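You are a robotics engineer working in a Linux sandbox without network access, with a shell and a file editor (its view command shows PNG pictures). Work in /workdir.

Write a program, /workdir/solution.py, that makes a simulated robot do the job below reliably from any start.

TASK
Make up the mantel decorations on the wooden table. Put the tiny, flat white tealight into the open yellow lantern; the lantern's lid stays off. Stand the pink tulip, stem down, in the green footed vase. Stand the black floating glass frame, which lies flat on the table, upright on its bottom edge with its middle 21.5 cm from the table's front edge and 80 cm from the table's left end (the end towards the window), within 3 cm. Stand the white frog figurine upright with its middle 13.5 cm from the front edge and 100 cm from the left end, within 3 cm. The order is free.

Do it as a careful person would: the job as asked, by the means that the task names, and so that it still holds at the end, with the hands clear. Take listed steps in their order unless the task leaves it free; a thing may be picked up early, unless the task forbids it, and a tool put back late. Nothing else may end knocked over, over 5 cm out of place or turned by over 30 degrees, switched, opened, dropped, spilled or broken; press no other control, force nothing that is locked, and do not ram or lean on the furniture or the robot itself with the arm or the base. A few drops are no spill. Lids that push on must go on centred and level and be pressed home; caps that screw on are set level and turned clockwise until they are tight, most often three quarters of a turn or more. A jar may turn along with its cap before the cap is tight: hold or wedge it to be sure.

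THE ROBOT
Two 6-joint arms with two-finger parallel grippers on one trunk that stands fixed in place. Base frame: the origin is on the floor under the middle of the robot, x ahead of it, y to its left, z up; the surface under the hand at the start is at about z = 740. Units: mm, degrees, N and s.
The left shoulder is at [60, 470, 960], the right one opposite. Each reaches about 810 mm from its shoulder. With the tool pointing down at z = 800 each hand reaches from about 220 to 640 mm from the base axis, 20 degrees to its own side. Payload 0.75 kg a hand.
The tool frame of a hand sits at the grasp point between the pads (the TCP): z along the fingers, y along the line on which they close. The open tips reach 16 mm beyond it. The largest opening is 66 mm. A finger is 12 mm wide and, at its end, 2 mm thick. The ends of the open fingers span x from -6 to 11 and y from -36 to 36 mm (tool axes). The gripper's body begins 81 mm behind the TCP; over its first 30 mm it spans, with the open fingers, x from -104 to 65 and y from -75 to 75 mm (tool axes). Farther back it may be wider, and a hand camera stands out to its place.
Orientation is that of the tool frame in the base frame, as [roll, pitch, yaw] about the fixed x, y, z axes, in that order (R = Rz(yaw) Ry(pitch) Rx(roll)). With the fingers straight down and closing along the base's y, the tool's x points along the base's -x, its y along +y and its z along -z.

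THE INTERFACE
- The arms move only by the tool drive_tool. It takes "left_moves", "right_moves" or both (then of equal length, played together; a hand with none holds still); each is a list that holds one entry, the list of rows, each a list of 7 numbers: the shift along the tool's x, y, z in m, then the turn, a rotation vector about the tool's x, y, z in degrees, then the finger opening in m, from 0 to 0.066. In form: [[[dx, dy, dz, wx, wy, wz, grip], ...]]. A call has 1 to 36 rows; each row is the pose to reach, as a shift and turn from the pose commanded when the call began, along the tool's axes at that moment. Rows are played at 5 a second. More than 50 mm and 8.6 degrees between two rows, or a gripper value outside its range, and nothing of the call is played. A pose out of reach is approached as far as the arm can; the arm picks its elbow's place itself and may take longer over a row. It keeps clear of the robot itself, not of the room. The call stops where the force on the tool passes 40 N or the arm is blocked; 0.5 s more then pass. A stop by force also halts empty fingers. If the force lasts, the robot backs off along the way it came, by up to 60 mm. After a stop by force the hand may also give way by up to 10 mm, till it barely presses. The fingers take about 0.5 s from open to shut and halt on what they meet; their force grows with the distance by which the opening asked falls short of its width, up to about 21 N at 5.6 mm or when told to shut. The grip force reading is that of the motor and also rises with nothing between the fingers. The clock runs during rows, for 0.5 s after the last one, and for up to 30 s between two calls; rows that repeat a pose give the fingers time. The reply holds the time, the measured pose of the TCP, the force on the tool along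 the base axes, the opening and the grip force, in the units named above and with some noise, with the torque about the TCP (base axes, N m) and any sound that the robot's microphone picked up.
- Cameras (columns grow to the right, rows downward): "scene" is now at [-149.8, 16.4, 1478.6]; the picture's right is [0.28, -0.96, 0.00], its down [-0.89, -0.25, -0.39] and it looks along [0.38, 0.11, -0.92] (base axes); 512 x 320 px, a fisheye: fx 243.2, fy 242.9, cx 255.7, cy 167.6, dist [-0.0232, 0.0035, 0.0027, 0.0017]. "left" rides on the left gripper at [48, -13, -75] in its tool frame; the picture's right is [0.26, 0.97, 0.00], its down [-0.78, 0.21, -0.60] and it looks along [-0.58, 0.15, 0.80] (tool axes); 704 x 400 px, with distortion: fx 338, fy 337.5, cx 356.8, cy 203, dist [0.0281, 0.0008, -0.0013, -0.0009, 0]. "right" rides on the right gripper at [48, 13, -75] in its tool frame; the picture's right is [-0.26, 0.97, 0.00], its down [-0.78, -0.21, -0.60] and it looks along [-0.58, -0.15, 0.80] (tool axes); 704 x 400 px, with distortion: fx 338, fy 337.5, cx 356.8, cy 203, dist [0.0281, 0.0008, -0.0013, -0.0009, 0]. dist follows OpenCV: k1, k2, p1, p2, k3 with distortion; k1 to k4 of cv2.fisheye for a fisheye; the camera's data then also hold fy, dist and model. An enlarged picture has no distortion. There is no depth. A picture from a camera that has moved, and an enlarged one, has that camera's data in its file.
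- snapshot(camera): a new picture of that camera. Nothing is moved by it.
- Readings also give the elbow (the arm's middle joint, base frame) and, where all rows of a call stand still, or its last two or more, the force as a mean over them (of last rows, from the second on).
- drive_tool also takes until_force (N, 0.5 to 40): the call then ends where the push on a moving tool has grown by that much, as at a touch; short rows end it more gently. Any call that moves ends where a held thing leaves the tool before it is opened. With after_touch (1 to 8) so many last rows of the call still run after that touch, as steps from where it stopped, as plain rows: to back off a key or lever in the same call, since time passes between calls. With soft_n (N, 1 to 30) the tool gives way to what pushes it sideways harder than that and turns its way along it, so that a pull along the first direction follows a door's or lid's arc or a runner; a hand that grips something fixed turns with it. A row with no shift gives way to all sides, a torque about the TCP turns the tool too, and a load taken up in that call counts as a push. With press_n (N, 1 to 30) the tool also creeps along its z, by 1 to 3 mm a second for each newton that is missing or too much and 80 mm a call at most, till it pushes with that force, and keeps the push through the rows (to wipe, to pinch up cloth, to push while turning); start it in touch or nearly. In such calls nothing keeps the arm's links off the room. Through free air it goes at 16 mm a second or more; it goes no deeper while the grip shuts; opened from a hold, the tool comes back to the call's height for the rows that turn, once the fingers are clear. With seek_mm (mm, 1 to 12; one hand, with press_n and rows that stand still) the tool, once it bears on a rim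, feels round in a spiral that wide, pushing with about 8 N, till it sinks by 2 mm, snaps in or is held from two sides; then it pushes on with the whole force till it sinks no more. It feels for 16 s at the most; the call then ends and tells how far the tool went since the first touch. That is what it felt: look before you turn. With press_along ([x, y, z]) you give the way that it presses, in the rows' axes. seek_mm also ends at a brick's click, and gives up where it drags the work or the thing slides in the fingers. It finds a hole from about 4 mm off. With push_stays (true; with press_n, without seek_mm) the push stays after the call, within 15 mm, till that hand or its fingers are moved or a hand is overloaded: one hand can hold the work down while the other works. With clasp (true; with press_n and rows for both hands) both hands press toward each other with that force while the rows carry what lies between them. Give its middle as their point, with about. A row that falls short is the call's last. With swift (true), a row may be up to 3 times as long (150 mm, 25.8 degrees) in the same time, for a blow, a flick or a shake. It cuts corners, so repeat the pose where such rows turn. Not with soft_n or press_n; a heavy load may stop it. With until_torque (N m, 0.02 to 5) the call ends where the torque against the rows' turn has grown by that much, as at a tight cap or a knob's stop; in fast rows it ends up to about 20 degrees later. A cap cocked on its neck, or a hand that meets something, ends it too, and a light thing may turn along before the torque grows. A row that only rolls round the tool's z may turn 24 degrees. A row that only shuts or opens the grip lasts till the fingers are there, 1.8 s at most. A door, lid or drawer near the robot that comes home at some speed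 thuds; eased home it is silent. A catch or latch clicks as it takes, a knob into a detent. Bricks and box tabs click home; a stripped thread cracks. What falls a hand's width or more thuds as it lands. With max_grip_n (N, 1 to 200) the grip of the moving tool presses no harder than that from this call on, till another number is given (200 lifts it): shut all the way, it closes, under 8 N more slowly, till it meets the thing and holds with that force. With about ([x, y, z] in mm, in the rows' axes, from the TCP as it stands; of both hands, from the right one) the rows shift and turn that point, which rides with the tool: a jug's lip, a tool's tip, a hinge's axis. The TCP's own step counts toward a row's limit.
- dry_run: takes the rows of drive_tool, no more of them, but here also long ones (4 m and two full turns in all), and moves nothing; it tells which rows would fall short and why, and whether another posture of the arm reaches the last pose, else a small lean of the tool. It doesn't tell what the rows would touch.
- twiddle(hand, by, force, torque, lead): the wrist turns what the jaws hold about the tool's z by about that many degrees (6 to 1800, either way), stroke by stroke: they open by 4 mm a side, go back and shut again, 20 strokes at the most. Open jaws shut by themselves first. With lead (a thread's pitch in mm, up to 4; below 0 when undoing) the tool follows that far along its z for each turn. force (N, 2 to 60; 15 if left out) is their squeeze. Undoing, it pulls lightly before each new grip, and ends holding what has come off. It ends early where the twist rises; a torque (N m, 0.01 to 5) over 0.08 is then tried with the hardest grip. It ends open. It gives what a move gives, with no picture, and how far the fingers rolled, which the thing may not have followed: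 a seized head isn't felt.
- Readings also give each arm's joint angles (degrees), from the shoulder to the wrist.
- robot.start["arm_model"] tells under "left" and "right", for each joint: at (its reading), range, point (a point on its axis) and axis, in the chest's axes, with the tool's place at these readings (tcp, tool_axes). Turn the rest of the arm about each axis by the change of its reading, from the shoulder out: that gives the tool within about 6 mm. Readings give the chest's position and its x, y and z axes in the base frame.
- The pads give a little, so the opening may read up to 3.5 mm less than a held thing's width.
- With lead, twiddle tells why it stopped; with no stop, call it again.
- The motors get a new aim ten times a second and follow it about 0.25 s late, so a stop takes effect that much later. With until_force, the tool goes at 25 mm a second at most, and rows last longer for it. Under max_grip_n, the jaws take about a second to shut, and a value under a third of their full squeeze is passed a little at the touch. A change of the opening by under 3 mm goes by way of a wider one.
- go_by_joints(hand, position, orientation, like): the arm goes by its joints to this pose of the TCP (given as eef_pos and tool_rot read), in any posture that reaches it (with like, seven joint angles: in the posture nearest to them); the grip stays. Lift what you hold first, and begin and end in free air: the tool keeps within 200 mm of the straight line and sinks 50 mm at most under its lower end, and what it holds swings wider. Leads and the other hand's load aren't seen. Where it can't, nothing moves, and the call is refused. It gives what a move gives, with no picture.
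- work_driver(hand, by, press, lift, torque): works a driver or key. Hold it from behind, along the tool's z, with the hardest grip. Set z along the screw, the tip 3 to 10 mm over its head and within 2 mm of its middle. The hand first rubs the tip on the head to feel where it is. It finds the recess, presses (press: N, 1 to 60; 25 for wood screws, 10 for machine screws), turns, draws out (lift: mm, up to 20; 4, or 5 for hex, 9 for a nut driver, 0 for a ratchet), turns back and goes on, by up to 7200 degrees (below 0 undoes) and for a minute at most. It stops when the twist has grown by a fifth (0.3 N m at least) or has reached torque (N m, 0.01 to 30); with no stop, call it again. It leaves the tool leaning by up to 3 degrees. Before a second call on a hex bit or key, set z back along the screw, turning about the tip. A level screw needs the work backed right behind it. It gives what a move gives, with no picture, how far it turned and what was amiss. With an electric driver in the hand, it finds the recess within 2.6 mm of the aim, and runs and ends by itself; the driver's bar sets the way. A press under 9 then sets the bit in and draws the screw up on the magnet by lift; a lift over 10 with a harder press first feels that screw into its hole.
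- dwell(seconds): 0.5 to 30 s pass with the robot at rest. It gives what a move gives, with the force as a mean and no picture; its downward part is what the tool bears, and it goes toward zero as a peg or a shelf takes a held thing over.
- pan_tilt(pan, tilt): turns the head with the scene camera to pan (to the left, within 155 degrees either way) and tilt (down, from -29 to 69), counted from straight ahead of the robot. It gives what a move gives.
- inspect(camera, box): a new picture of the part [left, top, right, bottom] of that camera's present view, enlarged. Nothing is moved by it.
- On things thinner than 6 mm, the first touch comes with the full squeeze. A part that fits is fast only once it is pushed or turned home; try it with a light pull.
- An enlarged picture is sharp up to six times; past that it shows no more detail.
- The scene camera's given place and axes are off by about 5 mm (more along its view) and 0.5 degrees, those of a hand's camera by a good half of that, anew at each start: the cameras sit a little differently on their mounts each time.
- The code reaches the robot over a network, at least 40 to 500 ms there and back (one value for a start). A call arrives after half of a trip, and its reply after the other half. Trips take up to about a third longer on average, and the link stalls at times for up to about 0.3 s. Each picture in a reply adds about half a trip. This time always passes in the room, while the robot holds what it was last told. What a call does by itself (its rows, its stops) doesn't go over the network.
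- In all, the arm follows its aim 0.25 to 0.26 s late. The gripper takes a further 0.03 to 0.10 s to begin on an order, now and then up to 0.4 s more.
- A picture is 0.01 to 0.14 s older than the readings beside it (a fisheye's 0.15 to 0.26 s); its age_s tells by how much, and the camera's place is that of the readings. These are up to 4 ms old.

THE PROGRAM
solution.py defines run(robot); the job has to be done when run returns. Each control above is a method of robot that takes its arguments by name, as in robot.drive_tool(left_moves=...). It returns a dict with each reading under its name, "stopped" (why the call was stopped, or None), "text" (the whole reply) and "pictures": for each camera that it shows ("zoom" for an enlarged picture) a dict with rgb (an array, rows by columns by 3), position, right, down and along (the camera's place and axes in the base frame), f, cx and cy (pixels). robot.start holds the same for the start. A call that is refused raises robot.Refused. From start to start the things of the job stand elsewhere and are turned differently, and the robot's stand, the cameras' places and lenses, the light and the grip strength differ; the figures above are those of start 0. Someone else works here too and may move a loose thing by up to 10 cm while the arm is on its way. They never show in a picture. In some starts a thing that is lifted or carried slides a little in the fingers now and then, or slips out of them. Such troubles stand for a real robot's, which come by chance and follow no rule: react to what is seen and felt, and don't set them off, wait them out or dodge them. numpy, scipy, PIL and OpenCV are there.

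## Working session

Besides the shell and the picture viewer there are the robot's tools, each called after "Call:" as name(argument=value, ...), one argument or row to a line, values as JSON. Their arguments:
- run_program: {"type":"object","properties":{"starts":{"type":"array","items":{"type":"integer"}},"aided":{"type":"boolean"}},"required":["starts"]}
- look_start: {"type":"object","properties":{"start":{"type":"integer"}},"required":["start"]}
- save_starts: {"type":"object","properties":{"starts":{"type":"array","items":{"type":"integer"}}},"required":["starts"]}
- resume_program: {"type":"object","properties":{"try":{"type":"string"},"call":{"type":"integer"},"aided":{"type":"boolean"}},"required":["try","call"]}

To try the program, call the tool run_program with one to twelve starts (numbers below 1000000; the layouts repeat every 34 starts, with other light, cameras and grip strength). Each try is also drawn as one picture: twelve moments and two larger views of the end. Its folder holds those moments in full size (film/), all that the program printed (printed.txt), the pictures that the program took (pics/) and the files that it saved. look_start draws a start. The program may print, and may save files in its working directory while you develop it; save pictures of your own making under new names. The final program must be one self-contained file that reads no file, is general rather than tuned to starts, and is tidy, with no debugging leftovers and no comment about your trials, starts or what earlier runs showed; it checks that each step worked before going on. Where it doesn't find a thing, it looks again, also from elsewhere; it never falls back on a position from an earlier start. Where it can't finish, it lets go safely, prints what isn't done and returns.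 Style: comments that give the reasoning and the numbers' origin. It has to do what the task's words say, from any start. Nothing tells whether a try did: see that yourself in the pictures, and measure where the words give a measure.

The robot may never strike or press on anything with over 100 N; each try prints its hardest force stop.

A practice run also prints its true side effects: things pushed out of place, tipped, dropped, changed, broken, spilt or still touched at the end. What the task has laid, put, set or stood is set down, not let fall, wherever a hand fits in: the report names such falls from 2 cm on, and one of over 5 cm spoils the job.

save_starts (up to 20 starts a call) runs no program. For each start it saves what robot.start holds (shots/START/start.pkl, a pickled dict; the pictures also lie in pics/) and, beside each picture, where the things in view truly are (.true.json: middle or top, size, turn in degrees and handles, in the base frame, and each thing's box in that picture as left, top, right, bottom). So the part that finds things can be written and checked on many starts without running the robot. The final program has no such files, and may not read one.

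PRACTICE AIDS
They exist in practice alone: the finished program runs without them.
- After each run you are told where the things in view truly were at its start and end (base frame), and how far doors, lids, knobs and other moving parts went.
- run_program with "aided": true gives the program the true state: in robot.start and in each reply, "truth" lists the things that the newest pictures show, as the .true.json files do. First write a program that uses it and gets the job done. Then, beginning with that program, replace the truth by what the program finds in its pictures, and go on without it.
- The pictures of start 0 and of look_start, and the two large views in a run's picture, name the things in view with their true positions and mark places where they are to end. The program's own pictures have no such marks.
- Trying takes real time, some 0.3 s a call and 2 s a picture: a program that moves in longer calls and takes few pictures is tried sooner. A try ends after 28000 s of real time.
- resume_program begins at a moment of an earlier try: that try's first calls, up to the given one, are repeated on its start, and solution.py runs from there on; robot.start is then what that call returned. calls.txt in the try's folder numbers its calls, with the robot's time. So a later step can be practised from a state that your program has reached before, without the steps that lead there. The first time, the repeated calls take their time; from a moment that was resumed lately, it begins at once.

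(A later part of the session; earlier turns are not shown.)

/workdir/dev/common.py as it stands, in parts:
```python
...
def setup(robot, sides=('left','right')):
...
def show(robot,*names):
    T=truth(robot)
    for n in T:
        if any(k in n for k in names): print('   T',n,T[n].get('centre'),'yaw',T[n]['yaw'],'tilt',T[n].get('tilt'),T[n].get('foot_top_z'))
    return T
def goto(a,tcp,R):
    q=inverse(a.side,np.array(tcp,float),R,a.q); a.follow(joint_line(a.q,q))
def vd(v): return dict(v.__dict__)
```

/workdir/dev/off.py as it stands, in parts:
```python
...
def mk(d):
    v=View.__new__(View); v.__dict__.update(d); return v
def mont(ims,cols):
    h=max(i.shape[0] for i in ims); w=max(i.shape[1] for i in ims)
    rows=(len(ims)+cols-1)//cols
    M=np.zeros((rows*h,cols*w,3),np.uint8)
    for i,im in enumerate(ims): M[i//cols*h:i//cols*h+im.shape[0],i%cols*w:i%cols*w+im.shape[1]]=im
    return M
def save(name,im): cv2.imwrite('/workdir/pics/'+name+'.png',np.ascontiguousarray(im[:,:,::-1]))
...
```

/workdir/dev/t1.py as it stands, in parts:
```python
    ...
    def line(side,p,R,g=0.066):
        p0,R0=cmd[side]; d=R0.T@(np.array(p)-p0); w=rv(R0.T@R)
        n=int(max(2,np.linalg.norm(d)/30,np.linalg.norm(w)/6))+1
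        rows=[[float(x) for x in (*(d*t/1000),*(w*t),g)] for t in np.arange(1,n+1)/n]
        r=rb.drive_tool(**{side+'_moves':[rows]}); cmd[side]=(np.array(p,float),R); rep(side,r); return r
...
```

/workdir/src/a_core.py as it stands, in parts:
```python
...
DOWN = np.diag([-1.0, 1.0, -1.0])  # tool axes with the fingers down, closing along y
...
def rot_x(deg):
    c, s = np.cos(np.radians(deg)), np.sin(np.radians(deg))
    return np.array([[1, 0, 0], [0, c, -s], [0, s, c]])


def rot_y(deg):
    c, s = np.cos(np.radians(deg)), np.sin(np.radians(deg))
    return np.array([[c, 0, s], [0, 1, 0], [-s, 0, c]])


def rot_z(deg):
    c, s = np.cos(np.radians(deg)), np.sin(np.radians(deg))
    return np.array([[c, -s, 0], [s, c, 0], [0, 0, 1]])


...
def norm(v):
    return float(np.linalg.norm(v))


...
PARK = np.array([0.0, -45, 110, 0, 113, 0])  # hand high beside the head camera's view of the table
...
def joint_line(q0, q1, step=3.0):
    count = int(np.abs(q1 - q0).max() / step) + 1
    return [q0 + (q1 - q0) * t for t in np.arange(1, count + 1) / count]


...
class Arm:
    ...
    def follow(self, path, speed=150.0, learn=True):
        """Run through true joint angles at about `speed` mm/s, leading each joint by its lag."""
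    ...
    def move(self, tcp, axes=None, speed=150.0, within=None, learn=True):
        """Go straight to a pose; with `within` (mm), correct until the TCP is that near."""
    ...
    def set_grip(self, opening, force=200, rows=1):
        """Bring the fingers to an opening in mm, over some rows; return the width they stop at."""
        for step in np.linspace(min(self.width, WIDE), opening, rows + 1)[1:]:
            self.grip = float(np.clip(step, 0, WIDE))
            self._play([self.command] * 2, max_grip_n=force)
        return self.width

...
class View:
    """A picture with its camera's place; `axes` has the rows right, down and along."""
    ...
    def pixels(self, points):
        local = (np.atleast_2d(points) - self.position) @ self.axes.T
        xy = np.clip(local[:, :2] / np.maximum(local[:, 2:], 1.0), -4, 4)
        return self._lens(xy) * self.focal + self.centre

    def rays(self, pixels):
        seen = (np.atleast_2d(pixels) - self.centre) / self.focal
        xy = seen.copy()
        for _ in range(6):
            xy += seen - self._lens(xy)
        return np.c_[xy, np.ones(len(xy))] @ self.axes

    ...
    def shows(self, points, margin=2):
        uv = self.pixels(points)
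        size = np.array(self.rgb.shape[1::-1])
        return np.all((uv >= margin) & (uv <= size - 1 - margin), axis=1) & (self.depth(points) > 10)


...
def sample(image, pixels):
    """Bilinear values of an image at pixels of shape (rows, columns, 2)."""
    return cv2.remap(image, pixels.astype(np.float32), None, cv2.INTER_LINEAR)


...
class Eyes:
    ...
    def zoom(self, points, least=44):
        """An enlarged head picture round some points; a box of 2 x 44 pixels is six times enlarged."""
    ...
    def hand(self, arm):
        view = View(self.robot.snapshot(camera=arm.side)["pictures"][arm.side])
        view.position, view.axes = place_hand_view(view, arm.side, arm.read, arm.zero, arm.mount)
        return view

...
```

Call:
run_program(
  starts=[0],
  aided=true,
)

```text
start 0: the program ran to its end; ended at 325 s after 166 calls; force stops 0; side effects: none; picture: runs/010_start0/film.png
truly, at the start (base frame, mm): tealight middle [350.0, 417.0, 748.0], turned -89.0 degrees; ceramic lantern middle [393.0, 147.0, 848.0], turned 119.0 degrees; silk tulip middle [416.0, 259.0, 751.0], turned -90.0 degrees; footed vase middle [462.0, 419.0, 828.0], turned 161.0 degrees; floating frame middle [404.0, -180.0, 755.0], turned 90.0 degrees; framing table top [575.0, -150.0, 740.0], turned -90.0 degrees; frog figurine middle [375.0, -340.0, 790.0], turned -90.0 degrees; glazed poppy photo middle [403.0, -180.0, 756.0], turned 90.0 degrees; floating frame pane middle [403.0, -180.0, 754.0], turned 90.0 degrees
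truly, at the end (base frame, mm): tealight middle [392.0, 147.0, 753.0], turned -117.0 degrees; ceramic lantern middle [393.0, 147.0, 848.0], turned 118.0 degrees; silk tulip middle [416.0, 259.0, 751.0], turned -90.0 degrees; footed vase middle [462.0, 419.0, 828.0], turned 161.0 degrees; floating frame middle [408.0, -179.0, 854.0], turned 90.0 degrees; frog figurine middle [375.0, -340.0, 790.0], turned -90.0 degrees; top rail middle [408.0, -179.0, 957.0], turned 90.0 degrees; glazed poppy photo middle [407.0, -179.0, 853.0], turned 90.0 degrees; floating frame pane middle [409.0, -179.0, 853.0], turned 90.0 degrees; top rail middle [630.0, -400.0, 957.0], turned 78.0 degrees; glazed beach photo middle [630.0, -400.0, 853.0], turned 78.0 degrees; floating frame middle [630.0, -400.0, 854.0], turned 78.0 degrees
truly, parts that move: green candle key slides from 0 (shut) to 2 (open) mm: -0 at the start, -0 to -0 on the way, -0 at the end; cream candle key slides from 0 (shut) to 2 (open) mm: -0 at the start, -0 to -0 on the way, -0 at the end; minute hand turns from 0 (shut) to 360 (open) degrees: 0 at the start, 0 to 0 on the way, 0 at the end; hour hand turns from 0 (shut) to 360 (open) degrees: -0 at the start, -0 to -0 on the way, -0 at the end; second hand turns from 0 (shut) to 360 (open) degrees: -0 at the start, -0 to -0 on the way, -0 at the end; left framing table drawer slides from 0 (shut) to 685 (open) mm: 0 at the start, 0 to 0 on the way, 0 at the end; right framing table drawer slides from 0 (shut) to 685 (open) mm: 0 at the start, 0 to 0 on the way, 0 at the end
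g 30 tcp [ 506.  -179.8  878.5] w 16.5 F [16.8 13.8 -7.6] drift [ 0.1  0.7 -0.   0.1  0.2  0.1]
   T floating frame [630.0, -400.0, 854.0] yaw 78.0 tilt 0 [740.0, 968.0]
   T floating frame pane [425.0, -181.0, 808.0] yaw 90.0 tilt 61 [757.0, 859.0]
ang 40 tcp [ 495.1 -180.   907.8] w 16.5 F [13.5 12.2 -6.8] drift [0.2 0.6 0.1 0.  0.1 0.2]
   T floating frame [630.0, -400.0, 854.0] yaw 78.0 tilt 0 [740.0, 968.0]
   T floating frame pane [428.0, -180.0, 824.0] yaw 90.0 tilt 50 [758.0, 889.0]
ang 50 tcp [ 479.1 -179.4  929.1] w 16.5 F [12.7 12.9 -9.5] drift [ 0.1  0.7  0.   0.4  0.  -0.2]
   T floating frame [630.0, -400.0, 854.0] yaw 78.0 tilt 0 [740.0, 968.0]
   T floating frame pane [427.0, -180.0, 835.0] yaw 90.0 tilt 41 [757.0, 913.0]
ang 60 tcp [ 459.2 -179.8  946.5] w 16.5 F [ 11.7  12.9 -10.9] drift [ 0.1  0.7  0.   0.6 -0.1 -0.1]
   T floating frame [630.0, -400.0, 854.0] yaw 78.0 tilt 0 [740.0, 968.0]
   T floating frame pane [424.0, -180.0, 844.0] yaw 89.0 tilt 31 [757.0, 932.0]
ang 70 tcp [ 437.1 -180.5  959. ] w 16.5 F [ 9.8 12.1 -9.8] drift [ 0.1  0.6  0.1  0.6 -0.1 -0. ]
   T floating frame [630.0, -400.0, 854.0] yaw 78.0 tilt 0 [740.0, 968.0]
   T floating frame pane [420.0, -181.0, 851.0] yaw 89.0 tilt 20 [756.0, 947.0]
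ang 80 tcp [ 414.  -179.5  963. ] w 16.5 F [2.5 0.3 2.4] drift [ 0.   0.5  0.   0.6 -0.4 -0.2]
   T floating frame [630.0, -400.0, 854.0] yaw 78.0 tilt 0 [740.0, 968.0]
   T floating frame pane [416.0, -179.0, 854.0] yaw 89.0 tilt 11 [754.0, 954.0]
ang 90 tcp [ 389.7 -179.7  960.5] w 16.5 F [1.8 2.1 2.5] drift [-0.   0.3  0.2  0.4 -0.5  0. ]
   T floating frame [630.0, -400.0, 854.0] yaw 78.0 tilt 0 [740.0, 968.0]
   T floating frame pane [411.0, -179.0, 854.0] yaw 90.0 tilt 0 [752.0, 955.0]
loose tcp [ 388.7 -179.2  961.8] w 21.2 F [-0.3  1.5 -1. ] drift [-0.   0.3  0.2  0.4 -0.5  0. ]
   T floating frame [630.0, -400.0, 854.0] yaw 78.0 tilt 0 [740.0, 968.0]
   T floating frame pane [409.0, -179.0, 853.0] yaw 90.0 tilt 0 [751.0, 954.0]
open tcp [ 388.7 -179.5  961.7] w 40.3 F [-1.2 -4.6  1.4] drift [-0.   0.3  0.2  0.4 -0.5  0. ]
   T floating frame [630.0, -400.0, 854.0] yaw 78.0 tilt 0 [740.0, 968.0]
   T floating frame pane [409.0, -179.0, 853.0] yaw 90.0 tilt 0 [751.0, 954.0]
back tcp [ 329.1 -177.9  966. ] w 40.3 F [ 4.8 10.8 -9.7] drift [ 0.   0.1 -0.1  0.3 -0.3 -0. ]
   T floating frame [630.0, -400.0, 854.0] yaw 78.0 tilt 0 [740.0, 968.0]
   T floating frame pane [409.0, -179.0, 853.0] yaw 90.0 tilt 0 [751.0, 954.0]
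```

```bash
cd /workdir; grep -v "630.0, -400" runs/010_start0/printed.txt | sed -n 2,36p | cut -c1-150; python3 - <<'E'
exec(open('/workdir/dev/off.py').read())
o=pickle.load(open('runs/010_start0/out.pkl','rb'))
V=o['views']; print([v[0] for v in V])
def lab(v,w=440,h=250):
    im=v[1]['rgb']; s=min(w/im.shape[1],h/im.shape[0]); im=cv2.resize(im,None,fx=s,fy=s,interpolation=cv2.INTER_AREA); cv2.putText(im,v[0],(3,14),0,0.5,(255,255,0)); return im
save('a',mont([lab(v) for v in V if v[0]!='frog'],4))
save('b',mont([lab(v,528,300) for v in V if v[0]=='frog'],3))
E
```

```text
at tcp [350.7 417.2 759.3] w 56.1 F [-10.8   2.2   8.1] drift [-0.1  0.2 -0.4  0.3  0.1 -0.4]
   T tealight [350.0, 417.0, 748.0] yaw -89.0 tilt 0 [740.0, 757.0]
shut tcp [353.2 416.8 759.4] w 36.6 F [-8.3  2.1  4.3] drift [-0.1  0.2 -0.4  0.3  0.1 -0.4]
   T tealight [352.0, 415.0, 749.0] yaw -89.0 tilt 1 [740.0, 758.0]
lift tcp [ 329.4  417.8 1009. ] w 36.6 F [  1.6  -0.2 -10.3] drift [-0.   0.1 -0.1  0.1 -0.1 -0.1]
   T tealight [328.0, 415.0, 997.0] yaw -89.0 tilt 0 [988.0, 1006.0]
in tcp [393.2 147.1 939.5] w 36.6 F [ 12.2 -11.   -2.9] drift [-0.1  0.2 -0.1  0.1 -0.2 -0. ]
   T tealight [392.0, 147.0, 928.0] yaw -117.0 tilt 0 [919.0, 936.0]
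   T ceramic lantern [393.0, 147.0, 848.0] yaw 119.0 tilt 0 [740.0, 955.0]
drop tcp [391.6 147.1 940.3] w 41.4 F [ 14.6 -13.3   0. ] drift [-0.1  0.2 -0.1  0.1 -0.2 -0. ]
   T tealight [392.0, 147.0, 753.0] yaw -117.0 tilt 0 [744.0, 761.0]
   T ceramic lantern [393.0, 147.0, 848.0] yaw 118.0 tilt 0 [740.0, 955.0]
skip 120 45 [ 487.1 -508.2  914.4]
skip 180 45 [ 576.8 -327.   914.4]
at tcp [ 509.9 -179.2  775.5] w 40.0 F [11.4  6.6 -3.5] drift [-0.1  0.2 -0.2 -0.  -0.1 -0.1]
   T floating frame pane [403.0, -180.0, 754.0] yaw 90.0 tilt 90 [753.0, 755.0]
shut tcp [ 509.3 -179.2  775. ] w 16.5 F [12.2  7.8 -0.1] drift [-0.1  0.2 -0.2 -0.  -0.1 -0.1]
   T floating frame pane [405.0, -180.0, 754.0] yaw 90.0 tilt 90 [753.0, 755.0]
ang 10 tcp [ 510.9 -179.   807.8] w 16.5 F [20.3 13.6 -8.6] drift [ 0.1  0.4 -0.1  0.1  0.1 -0. ]
   T floating frame pane [411.0, -180.0, 771.0] yaw 90.0 tilt 81 [755.0, 787.0]
ang 20 tcp [ 513.5 -180.6  845.2] w 16.5 F [18.  12.7 -8.8] drift [ 0.   0.7 -0.2  0.2  0.3 -0.1]
   T floating frame pane [421.0, -181.0, 790.0] yaw 90.0 tilt 71 [756.0, 825.0]
ang 30 tcp [ 506.  -179.8  878.5] w 16.5 F [16.8 13.8 -7.6] drift [ 0.1  0.7 -0.   0.1  0.2  0.1]
   T floating frame pane [425.0, -181.0, 808.0] yaw 90.0 tilt 61 [757.0, 859.0]
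ang 40 tcp [ 495.1 -180.   907.8] w 16.5 F [13.5 12.2 -6.8] drift [0.2 0.6 0.1 0.  0.1 0.2]
   T floating frame pane [428.0, -180.0, 824.0] yaw 90.0 tilt 50 [758.0, 889.0]
ang 50 tcp [ 479.1 -179.4  929.1] w 16.5 F [12.7 12.9 -9.5] drift [ 0.1  0.7  0.   0.4  0.  -0.2]
   T floating frame pane [427.0, -180.0, 835.0] yaw 90.0 tilt 41 [757.0, 913.0]
ang 60 tcp [ 459.2 -179.8  946.5] w 16.5 F [ 11.7  12.9 -10.9] drift [ 0.1  0.7  0.   0.6 -0.1 -0.1]
   T floating frame pane [424.0, -180.0, 844.0] yaw 89.0 tilt 31 [757.0, 932.0]
ang 70 tcp [ 437.1 -180.5  959. ] w 16.5 F [ 9.8 12.1 -9.8] drift [ 0.1  0.6  0.1  0.6 -0.1 -0. ]
   T floating frame pane [420.0, -181.0, 851.0] yaw 89.0 tilt 20 [756.0, 947.0]
ang 80 tcp [ 414.  -179.5  963. ] w 16.5 F [2.5 0.3 2.4] drift [ 0.   0.5  0.   0.6 -0.4 -0.2]
   T floating frame pane [416.0, -179.0, 854.0] yaw 89.0 tilt 11 [754.0, 954.0]
ang 90 tcp [ 389.7 -179.7  960.5] w 16.5 F [1.8 2.1 2.5] drift [-0.   0.3  0.2  0.4 -0.5  0. ]
['tea_hi', 'tea_pre', 'tea_at', 'tea_shut', 'tea_lift', 'lan_pre', 'lan_in', 'lan_post', 'frog', 'frog', 'frog', 'frog', 'frog', 'frog', 'frog', 'frog', 'frog', 'frog', 'fr_pre', 'fr_at', 'fr_shut', 'fr_30', 'fr_z30', 'fr_60', 'fr_z60', 'fr_90', 'fr_z90']
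```

View /workdir/pics/a.png

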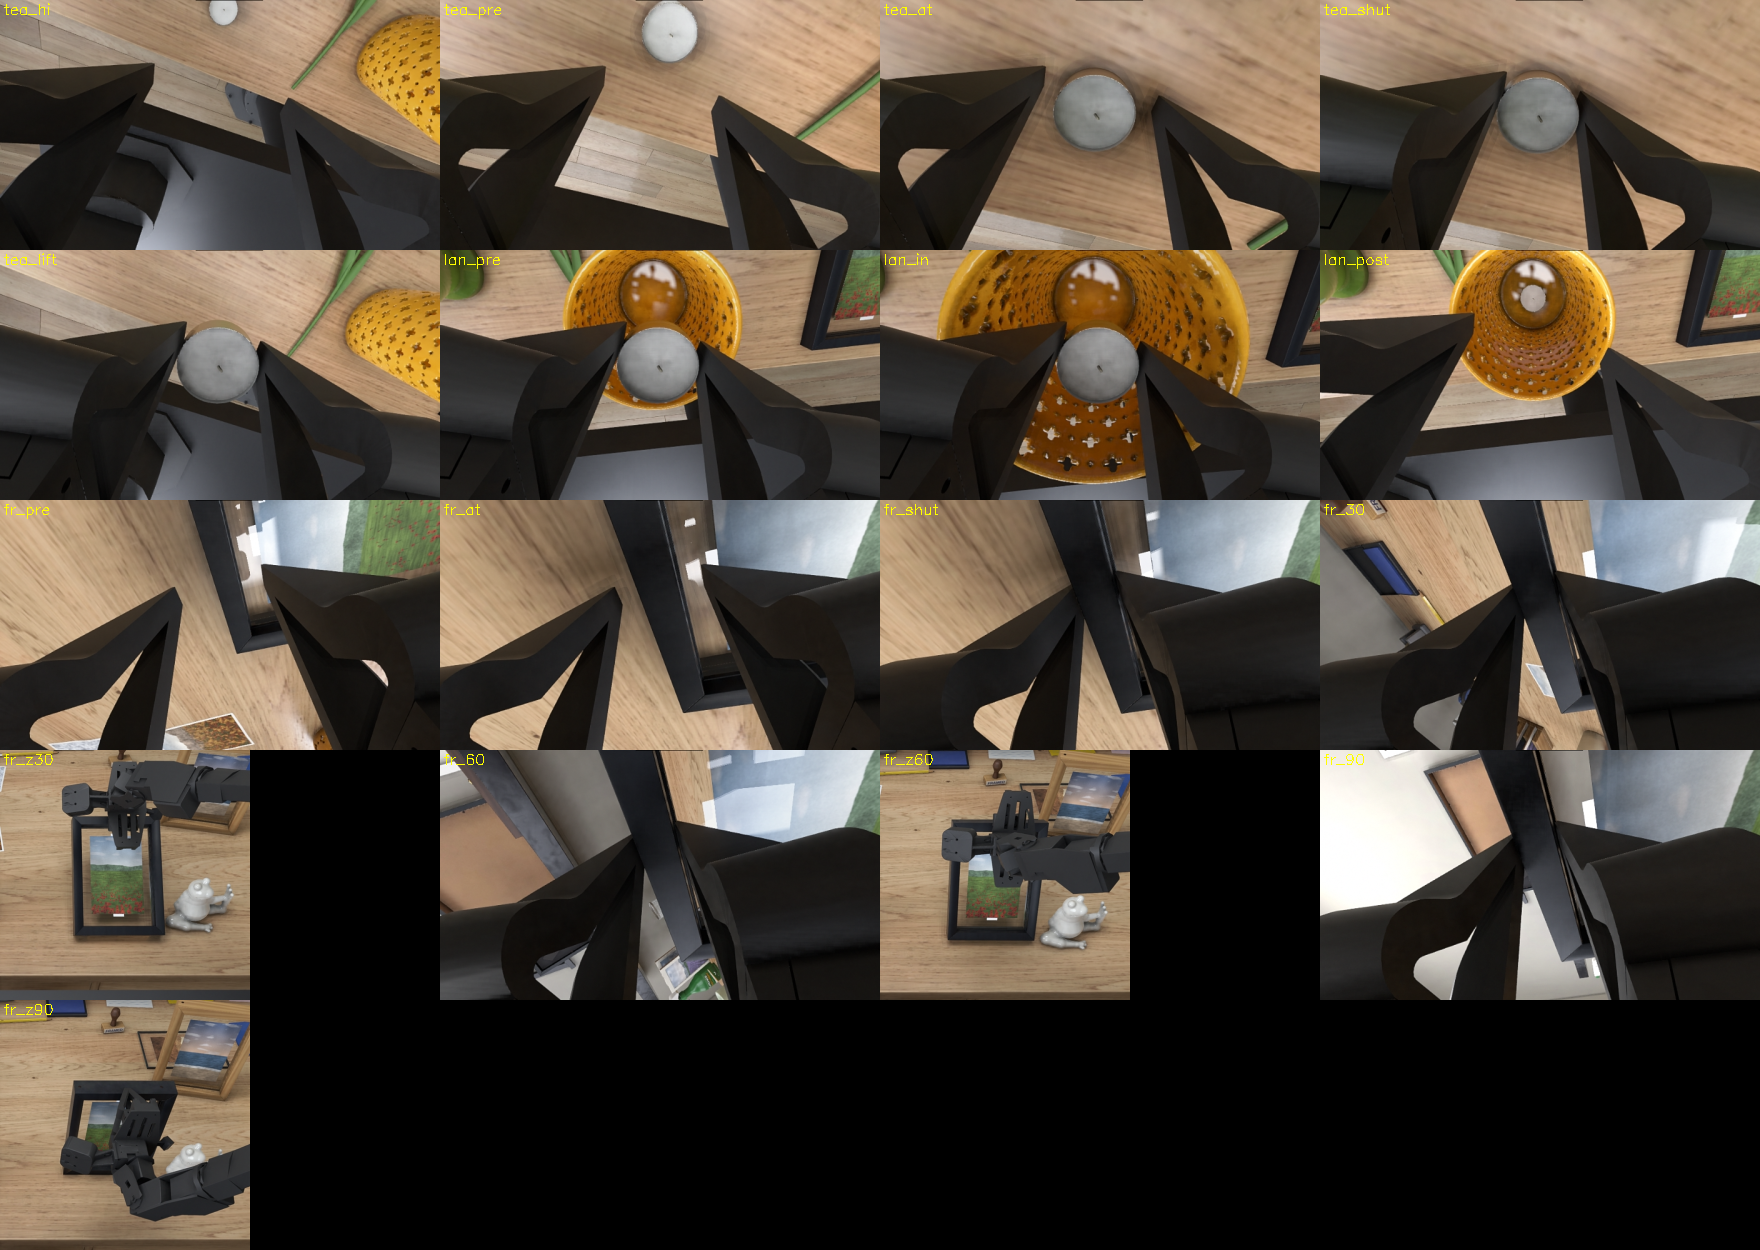

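View /workdir/pics/b.png

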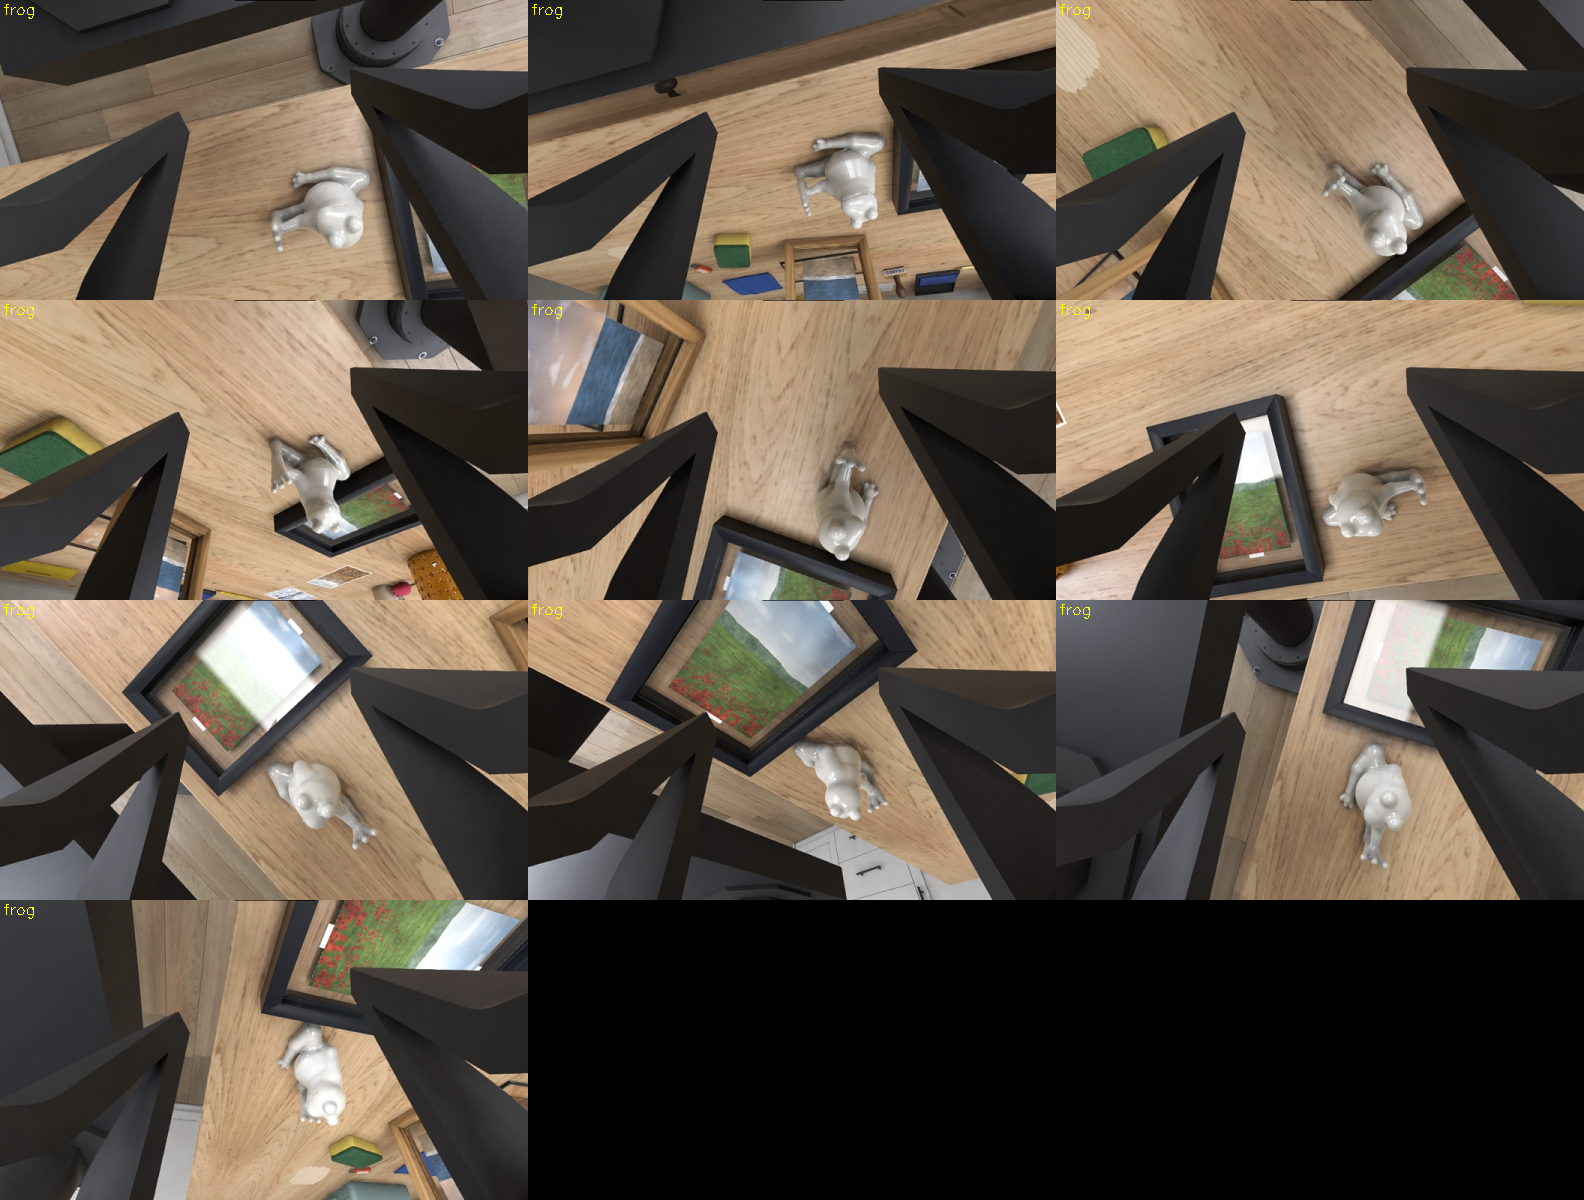

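```bash
cd /workdir; cat > dev/carve.py <<'E'
exec(open('/workdir/dev/off.py').read())
o=pickle.load(open('runs/010_start0/out.pkl','rb'))
V=[mk(v[1]) for v in o['views'] if v[0]=='frog']
T=[mk(v) for v in pickle.load(open('runs/008_start0/out.pkl','rb'))['tiles']]
c=np.array([375,-340,740.])
V.append(min(T,key=lambda v:np.abs(v.pixels(c+[0,0,50])[0]-256).max()))
g=np.mgrid[-45:46:1.5,-70:71:1.5,0:106:1.5]; sh=g.shape[1:]; P=g.reshape(3,-1).T
votes=np.zeros(len(P)); ms=[]
for v in V:
    f=cv2.GaussianBlur(v.rgb.astype(np.float32),(0,0),0.7); sat=(f[...,0]-f[...,2])/(f.max(2)+1)
    m=((sat<0.17)&(f.max(2)>45)).astype(np.float32)
    uv=v.pixels(P+c); i=np.clip(np.round(uv).astype(int),0,np.array(v.rgb.shape[1::-1])-1)
    votes+=(m[i[:,1],i[:,0]]<0.5)&v.shows(P+c)
occ=(votes<=1).reshape(sh); np.save('dev/frog_occ.npy',occ)
ims=[]
for z in range(3,100,6):
    im=np.zeros((*sh[:2],3),np.uint8); im[occ[:,:,int(z/1.5)]]=200; im=cv2.resize(im,None,fx=3,fy=3,interpolation=cv2.INTER_NEAREST)
    for x in range(-40,41,20): cv2.line(im,(0,int((x+45)*2)),(999,int((x+45)*2)),(255,0,0) if x==0 else (0,90,90))
    for y in range(-60,61,20): cv2.line(im,(int((y+70)*2),0),(int((y+70)*2),999),(255,0,0) if y==0 else (0,90,90))
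    cv2.putText(im,str(z),(3,14),0,0.5,(255,255,0)); ims.append(im)
save('a',mont(ims,5))
from scipy import ndimage
d=ndimage.distance_transform_edt(np.pad(occ,((0,0),(0,0),(1,0))))[:,:,1:]*1.5
left=occ.copy(); S=[]
G=g.transpose(1,2,3,0)
cand=np.argwhere((d>=ndimage.maximum_filter(d,3)-0.4)&(d>2.5))
for k in range(22):
    L=G[left]; best=max(cand,key=lambda i:(np.linalg.norm(L-G[tuple(i)],axis=1)<d[tuple(i)]+1).sum()/d[tuple(i)])
    p=G[tuple(best)]; r=d[tuple(best)]; left&=np.linalg.norm(G-p,axis=3)>r+1.5; S.append([*p,r])
print(np.round(S).astype(int).tolist(), left.sum()/occ.sum(), 'com',G[occ].mean(0),'vol',occ.sum()*1.5**3/1000)
E
python3 dev/carve.py
```

```text
[[-15, 32, 18, 16], [0, 24, 50, 13], [3, 17, 92, 13], [-8, 11, 69, 10], [-15, 20, 34, 12], [4, 26, 70, 10], [-10, -2, 40, 9], [6, 35, 33, 9], [-14, 4, 56, 9], [-18, 50, 14, 10], [-24, 12, 8, 8], [-4, -8, 58, 7], [2, -6, 39, 8], [-15, 4, 28, 8], [-4, 6, 88, 10], [-28, -14, 6, 6], [-8, 12, 14, 6], [12, -34, 45, 5], [-6, -7, 70, 5], [9, -42, 16, 5], [4, 23, 81, 12], [6, 30, 48, 11]] 0.3428629524196828 com [-5.2 13.8 43.3] vol 165.9825
```

View /workdir/pics/a.png

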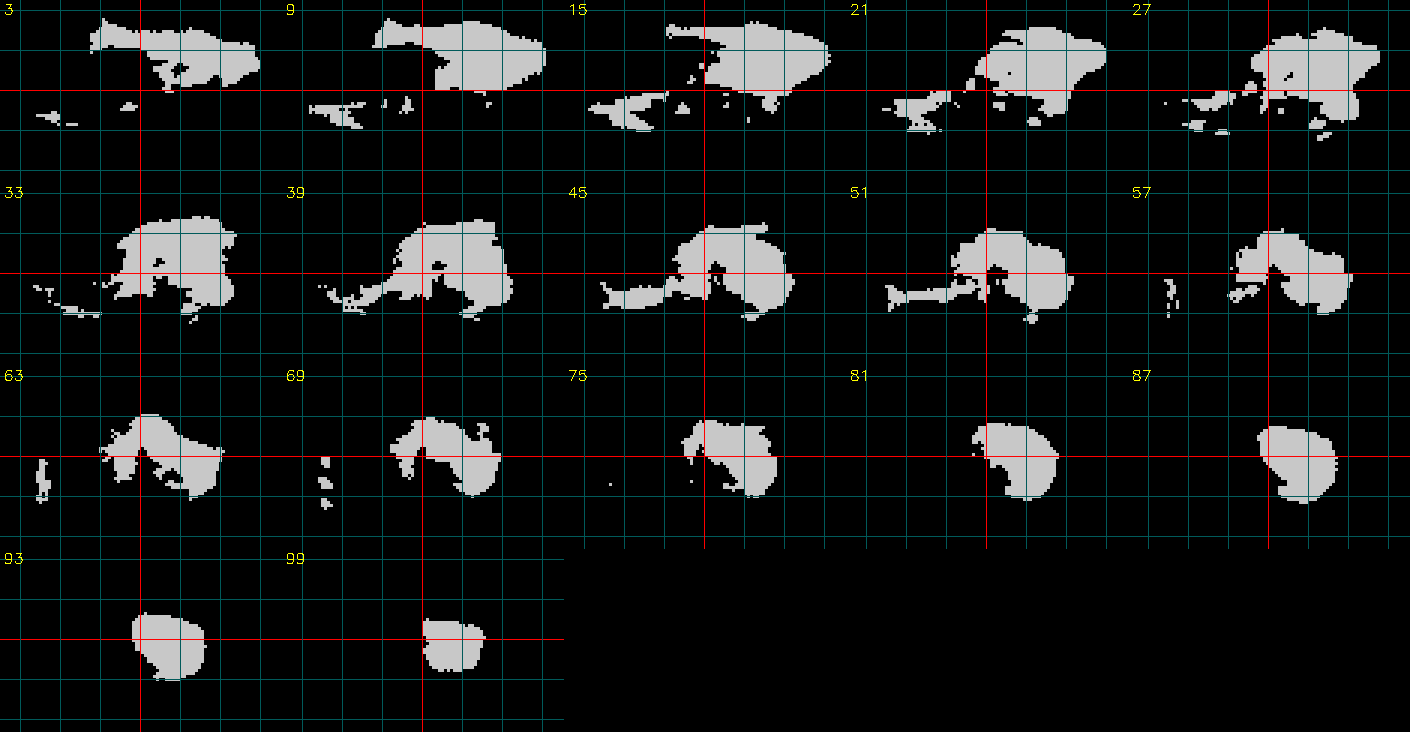

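```bash
cd /workdir; cat > dev/col.py <<'E'
exec(open('/workdir/dev/off.py').read())
import json
def chroma(c):
    l=np.log(c+4.); return np.array([l[...,0]-l[...,1],l[...,1]-l[...,2],l.mean(-1)]).T
rows={}
for s in range(40):
    d=pickle.load(open(f'shots/{s}/start.pkl','rb'))
    T={t['name']:t for t in json.load(open(f'shots/{s}/pics/000_scene.true.json'))['things']}
    v=View(d['pictures']['scene']); t=np.array(T['framing table']['top'])
    def col(P):
        P=np.atleast_2d(P); uv=v.pixels(P)[v.shows(P)]
        return np.median(sample(v.rgb,uv[None])[0],0) if len(uv) else np.full(3,np.nan)
    g=np.mgrid[-290:-100:10,-500:500:20].reshape(2,-1).T
    wood=col(t+np.c_[g,np.zeros(len(g))]); w=chroma(wood)
    rows.setdefault('wood',[]).append(w)
    j=np.random.default_rng(0).normal(size=(30,3))
    for n,off,r in [('ceramic lantern',0,20),('footed vase',0,12),('frog figurine',[0,15,10],6),('tealight',[0,0,6],3),('silk tulip',[105,0,5],2)]:
        if n in T: rows.setdefault(n,[]).append(chroma(col(np.array(T[n]['centre'])+off+j*r))-w)
    for c in ('left','right'):
        im=d['pictures'][c]['rgb'].reshape(-1,3).astype(float); ch=chroma(im); m=(ch[:,0]>0.03)&(ch[:,1]>0.05)&(ch[:,1]<0.5)&(ch[:,2]>4.5)
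        rows.setdefault('wood'+c,[]).append(np.median(ch[m],0))
np.set_printoptions(precision=2)
for n,r in rows.items(): print(n,*np.nanpercentile(np.array(r),[0,10,50,90,100],axis=0))
o=pickle.load(open('runs/010_start0/out.pkl','rb'))
V=[mk(v[1]) for v in o['views'] if v[0]=='frog']; ims=[]
for v in V:
    ch=chroma(v.rgb.reshape(-1,3).astype(float)); m=(ch[:,0]>0.03)&(ch[:,1]>0.05)&(ch[:,1]<0.5)&(ch[:,2]>4.5); print(np.median(ch[m],0))
    u=v.pixels([375,-340,785])[0].astype(int); im=np.pad(v.rgb,((100,100),(100,100),(0,0)))[u[1]:u[1]+200,u[0]:u[0]+200]
    ims.append(cv2.resize(im,None,fx=1.6,fy=1.6,interpolation=cv2.INTER_CUBIC))
save('a',mont(ims,5))
E
python3 dev/col.py
```

```text
wood [0.11 0.19 4.83] [0.16 0.21 4.89] [0.2  0.25 4.97] [0.24 0.26 5.12] [0.26 0.28 5.34]
ceramic lantern [-0.05  0.84 -0.45] [ 0.12  0.89 -0.35] [ 0.14  0.98 -0.3 ] [ 0.16  1.05 -0.25] [ 0.17  1.14 -0.17]
footed vase [-0.47  0.5  -0.64] [-0.47  0.53 -0.6 ] [-0.45  0.58 -0.5 ] [-0.43  0.61 -0.39] [-0.41  0.63 -0.29]
frog figurine [-0.21 -0.26  0.14] [-0.19 -0.25  0.23] [-0.18 -0.23  0.29] [-0.17 -0.21  0.4 ] [-0.16 -0.21  0.48]
tealight [-0.22 -0.26 -0.33] [-0.2  -0.26  0.27] [-0.18 -0.24  0.44] [-0.15 -0.2   0.52] [-0.   -0.09  0.57]
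silk tulip [ 0.1  -0.49 -1.01] [ 0.22 -0.46 -0.73] [ 0.65 -0.38 -0.3 ] [ 0.73  0.59 -0.11] [0.75 1.63 0.09]
woodleft [0.13 0.15 4.84] [0.15 0.17 4.96] [0.17 0.19 5.06] [0.2  0.21 5.16] [0.26 0.23 5.31]
woodright [0.14 0.18 4.69] [0.15 0.2  4.9 ] [0.18 0.22 5.01] [0.2  0.24 5.11] [0.22 0.26 5.2 ]
[0.16 0.2  4.92]
[0.17 0.23 5.  ]
[0.17 0.23 4.97]
[0.16 0.22 5.14]
[0.16 0.22 4.97]
[0.16 0.21 5.11]
[0.16 0.2  5.05]
[0.18 0.24 5.01]
[0.16 0.21 4.89]
[0.17 0.22 5.02]
```

View /workdir/pics/a.png

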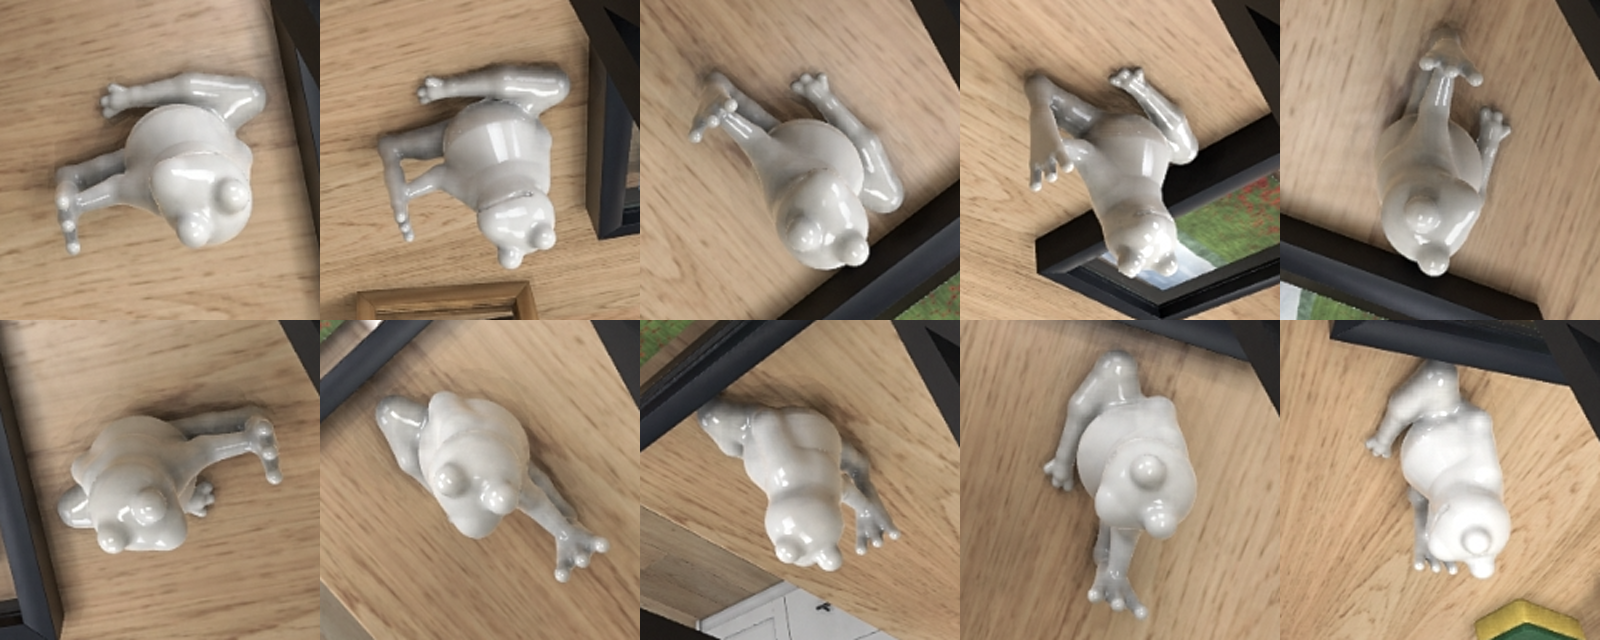

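```bash
cd /workdir; cat > dev/frogfit.py <<'E'
exec(open('/workdir/dev/off.py').read())
o=pickle.load(open('runs/010_start0/out.pkl','rb'))
V=[mk(v[1]) for v in o['views'] if v[0]=='frog']
T=[mk(v) for v in pickle.load(open('runs/008_start0/out.pkl','rb'))['tiles']]
c=np.array([375,-340,740.])
V.append(min(T,key=lambda v:np.abs(v.pixels(c+[0,0,50])[0]-256).max()))
D=[]
for k,v in enumerate(V):
    l=np.log(cv2.GaussianBlur(v.rgb.astype(np.float32),(0,0),0.7)+4); w=l[...,0]-l[...,2]
    u=v.pixels(c+[0,0,45])[0]; g=np.mgrid[-80:80:2,-80:80:2].reshape(2,-1).T+u.astype(int); g=g[(g[:,1]<v.rgb.shape[0])&(g[:,0]<v.rgb.shape[1])]
    ww=w[g[:,1],g[:,0]]; L=l.mean(2)[g[:,1],g[:,0]]; ref=np.median(ww[(ww>0.2)&(L>4.3)])
    m=np.clip((0.72-ww/ref)/0.25+0.5,0,1)*(L>4.1); gr=(l[...,1]-l[...,0])[g[:,1],g[:,0]]; m*=gr<0.04
    r=v.rays(g); D.append((v.position-c,r/np.linalg.norm(r,axis=1)[:,None],m,g))
# capsule chains: balls joined by interpolation
B=np.array([[-3,10,38,24],[0,17,58,17],[0,16,76,18],[-4,27,90,7],[4,7,93,7],[4,33,45,9],[-17,50,12,12],[-8,25,18,12],[-25,20,9,8],[-28,-14,6,7],[8,-10,20,9],[12,-48,10,8],[12,-53,48,7],[12,-54,62,7],[8,-12,52,9],[12,-42,47,5]],float)
links=[(6,7),(6,8),(8,9),(10,11),(11,12),(14,15)]
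def balls(B): return np.r_[B,np.array([B[a]+(B[b]-B[a])*t for a,b in links for t in (0.25,0.5,0.75)])]
def sil(B,o,r):
    d=B[:,:3]-o; t=r@d.T; return (np.sqrt(np.maximum((d**2).sum(1)-t*t,1e-6))-B[:,3]).min(1)
def res(x,s):
    b=x.reshape(-1,4); A=balls(b)
    return np.r_[np.concatenate([1/(1+np.exp(np.clip(sil(A,o,r)/s,-30,30)))-m for o,r,m,g in D]),(x-B.ravel())*0.15,3*np.maximum(b[:,3]-b[:,2],0),3*np.maximum(b[:,3]+b[:,2]-99,0)]
x=B.ravel().copy()
for s in (2,0.8): x=least_squares(res,x,args=(s,),max_nfev=12,loss='soft_l1',f_scale=0.5).x
b=x.reshape(-1,4); print(np.round(b).astype(int).tolist()); A=balls(b); print((A[:,:3]-A[:,3:]).min(0),(A[:,:3]+A[:,3:]).max(0))
g=np.mgrid[-45:46:2,-70:71:2,0:106:2].reshape(3,-1).T; ins=(np.linalg.norm(g[:,None]-A[:,:3],axis=2)<A[:,3]).any(1); print('com',g[ins].mean(0),ins.sum()*8/1000)
ims=[]
for v in V:
    u=v.pixels(c+[0,0,45])[0].astype(int); g=np.mgrid[-100:100:0.625,-100:100:0.625].transpose(2,1,0)+u; im=sample(v.rgb,g)
    r=v.rays(g.reshape(-1,2)); s=sil(A,v.position-c,r/np.linalg.norm(r,axis=1)[:,None]).reshape(320,320); im[np.abs(s)<0.3]=(255,0,0); ims.append(im)
save('a',mont(ims[:5]+ims[6:],5))
E
time python3 dev/frogfit.py
```

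```text
[[1, 12, 32, 28], [7, 17, 53, 21], [5, 15, 82, 19], [-2, 27, 93, 7], [4, 11, 88, 19], [7, 34, 31, 13], [-17, 51, 13, 12], [-8, 21, 17, 17], [-28, 26, 10, 8], [-27, -19, 6, 8], [11, -24, 15, 12], [12, -53, 10, 7], [9, -48, 65, 8], [22, -49, 68, 5], [10, -4, 52, 11], [13, -42, 40, 6]]
[-36.5 -60.4  -2. ] [ 29.8  63.1 106.2]
com [ 0.8  8.9 40.1] 207.16
real	1m35.489s
user	2m22.652s
sys	0m4.761s
```

View /workdir/pics/a.png

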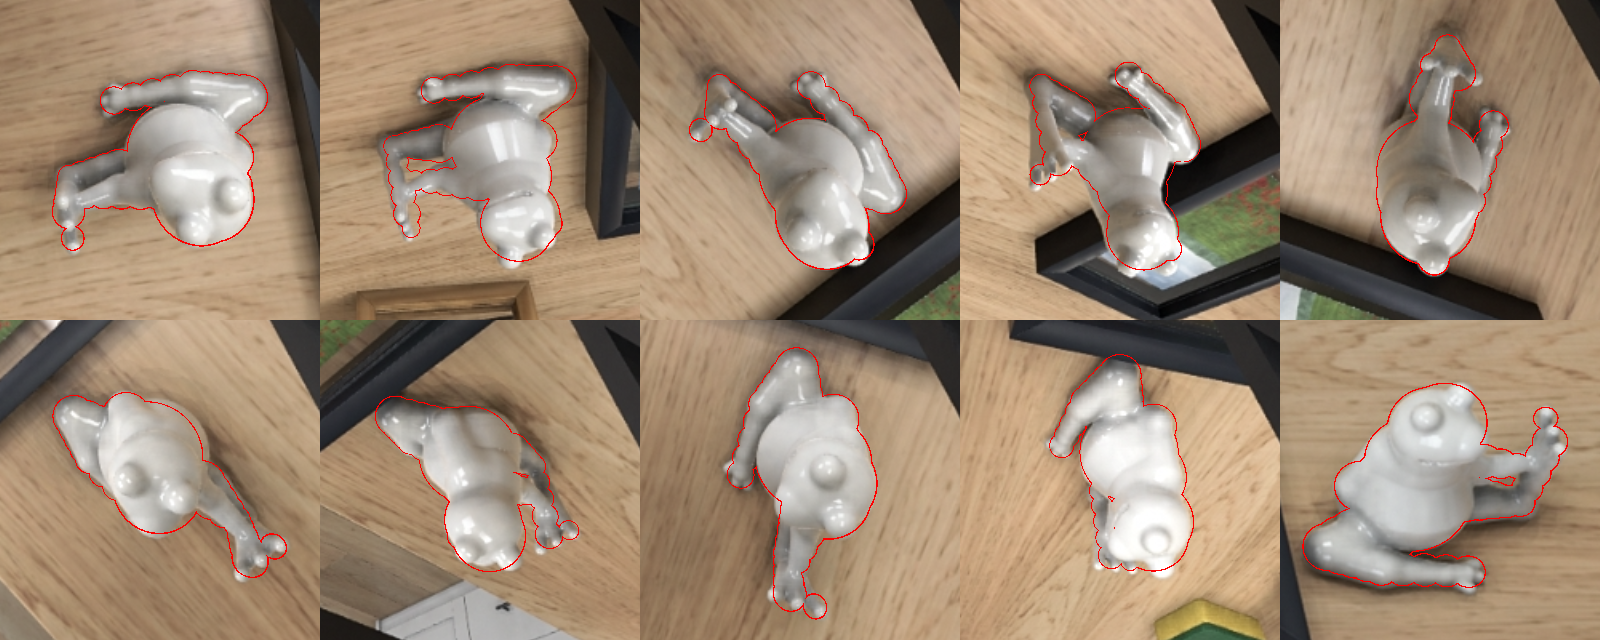

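```bash
cd /workdir; cat > dev/t5.py <<'E'
def run(robot):
    t0=time.time()
    arms,eyes=setup(robot); print('real',time.time()-t0)
    T=show(robot)
    out={'err':eyes.error,'arms':{s:(a.zero,a.mount) for s,a in arms.items()},'views':[],'whole':vd(eyes.whole)}
    def rec(tag,v,a): out['views'].append((tag,vd(v),a.tcp,a.axes,a.width))
    def st(tag,a,*n):
        print(tag,'tcp',a.tcp,'w',a.width,'F',a.force); return show(robot,*n)
    try:
        a=arms['left']; c=np.array(T['silk tulip']['centre'])
        rec('shelf',eyes.zoom([[750,300,1100],[750,-300,1100]]),a)
        for p,R in [((370,290,1010),rot_y(25)@DOWN),((430,330,1000),rot_z(-90)@rot_y(15)@DOWN),((300,300,960),rot_x(-15)@DOWN)]:
            goto(a,(350,330,1050),DOWN); goto(a,p,R); rec('tul',eyes.hand(a),a)
        goto(a,(350,330,1050),DOWN); goto(a,(450,300,1080),rot_y(-50)@DOWN); rec('shelf_h',eyes.hand(a),a)
        g=np.array([c[0]-131+203,c[1],740+16+4.]); goto(a,(g[0],g[1],1010),DOWN); a.set_grip(36)
        a.move(g+[0,0,130],DOWN,within=2); rec('tul',eyes.hand(a),a)
        a.move(g+[0,0,60],DOWN,within=1); rec('tul',eyes.hand(a),a)
        a.move(g,DOWN,speed=50,within=1); rec('at',eyes.hand(a),a); st('at',a,'tulip')
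        a.set_grip(0); st('shut',a,'tulip'); rec('shut',eyes.hand(a),a)
        a.move(g+[0,0,40],DOWN,speed=60); st('lift',a,'tulip'); a.move(g+[-30,0,280],DOWN); st('lift',a,'tulip')
        V=np.array(T['footed vase']['centre']); R=rot_z(-10)@rot_y(-90)@DOWN
        goto(a,V*[1,1,0]+[0,0,1150]-R[:,2]*9,R); a.move(V*[1,1,0]+[0,0,1150]-R[:,2]*9,R,within=1); st('hover',a,'tulip'); print(a.q)
        rec('hover',eyes.hand(a),a); rec('hover_z',eyes.zoom([a.tcp+[0,0,70],a.tcp-[0,0,230]]),a)
        for z in (1100,1000,975,965,955):
            a.move(V*[1,1,0]+[0,0,z]-R[:,2]*9,R,speed=60,learn=z>990); st('z%d'%z,a,'tulip','vase')
        rec('in_z',eyes.zoom([a.tcp+[0,0,70],a.tcp-[0,0,230]]),a)
        a.set_grip(12); st('loose',a,'tulip');  a.set_grip(66,rows=2); st('open',a,'tulip'); rec('open',eyes.hand(a),a)
        a.move(a.tcp-R[:,2]*80+[0,0,20],R,speed=50); st('back',a,'tulip','vase'); rec('back',eyes.hand(a),a); a.move(a.tcp+[0,0,150],R)
        a.follow(joint_line(a.q,PARK)); rec('end_z',eyes.zoom([V+[0,0,200],V-[0,0,90]]),a)
        a=arms['right']; c=np.array(T['frog figurine']['centre']); R=rot_z(90)@DOWN; g=np.array([c[0]+6,c[1]+15,740+76.])
        goto(a,g+[0,0,150],R); a.move(g+[0,0,70],R,within=1); rec('frog_pre',eyes.hand(a),a); a.move(g,R,speed=50,within=1); rec('frog_at',eyes.hand(a),a); st('at',a,'frog')
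        a.set_grip(0); st('shut',a,'frog'); a.move(g+[0,0,12],R,speed=40,within=1); st('lift',a,'frog'); rec('frog_up',eyes.hand(a),a); rec('frog_z',eyes.zoom(g-[0,0,30]),a)
        g=g+[30,-120,0]; a.move(g+[0,0,12],R,speed=100,within=1); st('over',a,'frog'); a.move(g-[0,0,1],R,speed=30,learn=False); st('down',a,'frog')
        a.set_grip(66,rows=2); st('open',a,'frog'); a.move(g+[0,0,100],R,speed=80); st('up',a,'frog')
    finally:
        pickle.dump(out,open('out.pkl','wb')); print('real',time.time()-t0)
E
cat src/a_core.py dev/common.py dev/t5.py > solution.py
```

```text
(no output)
```

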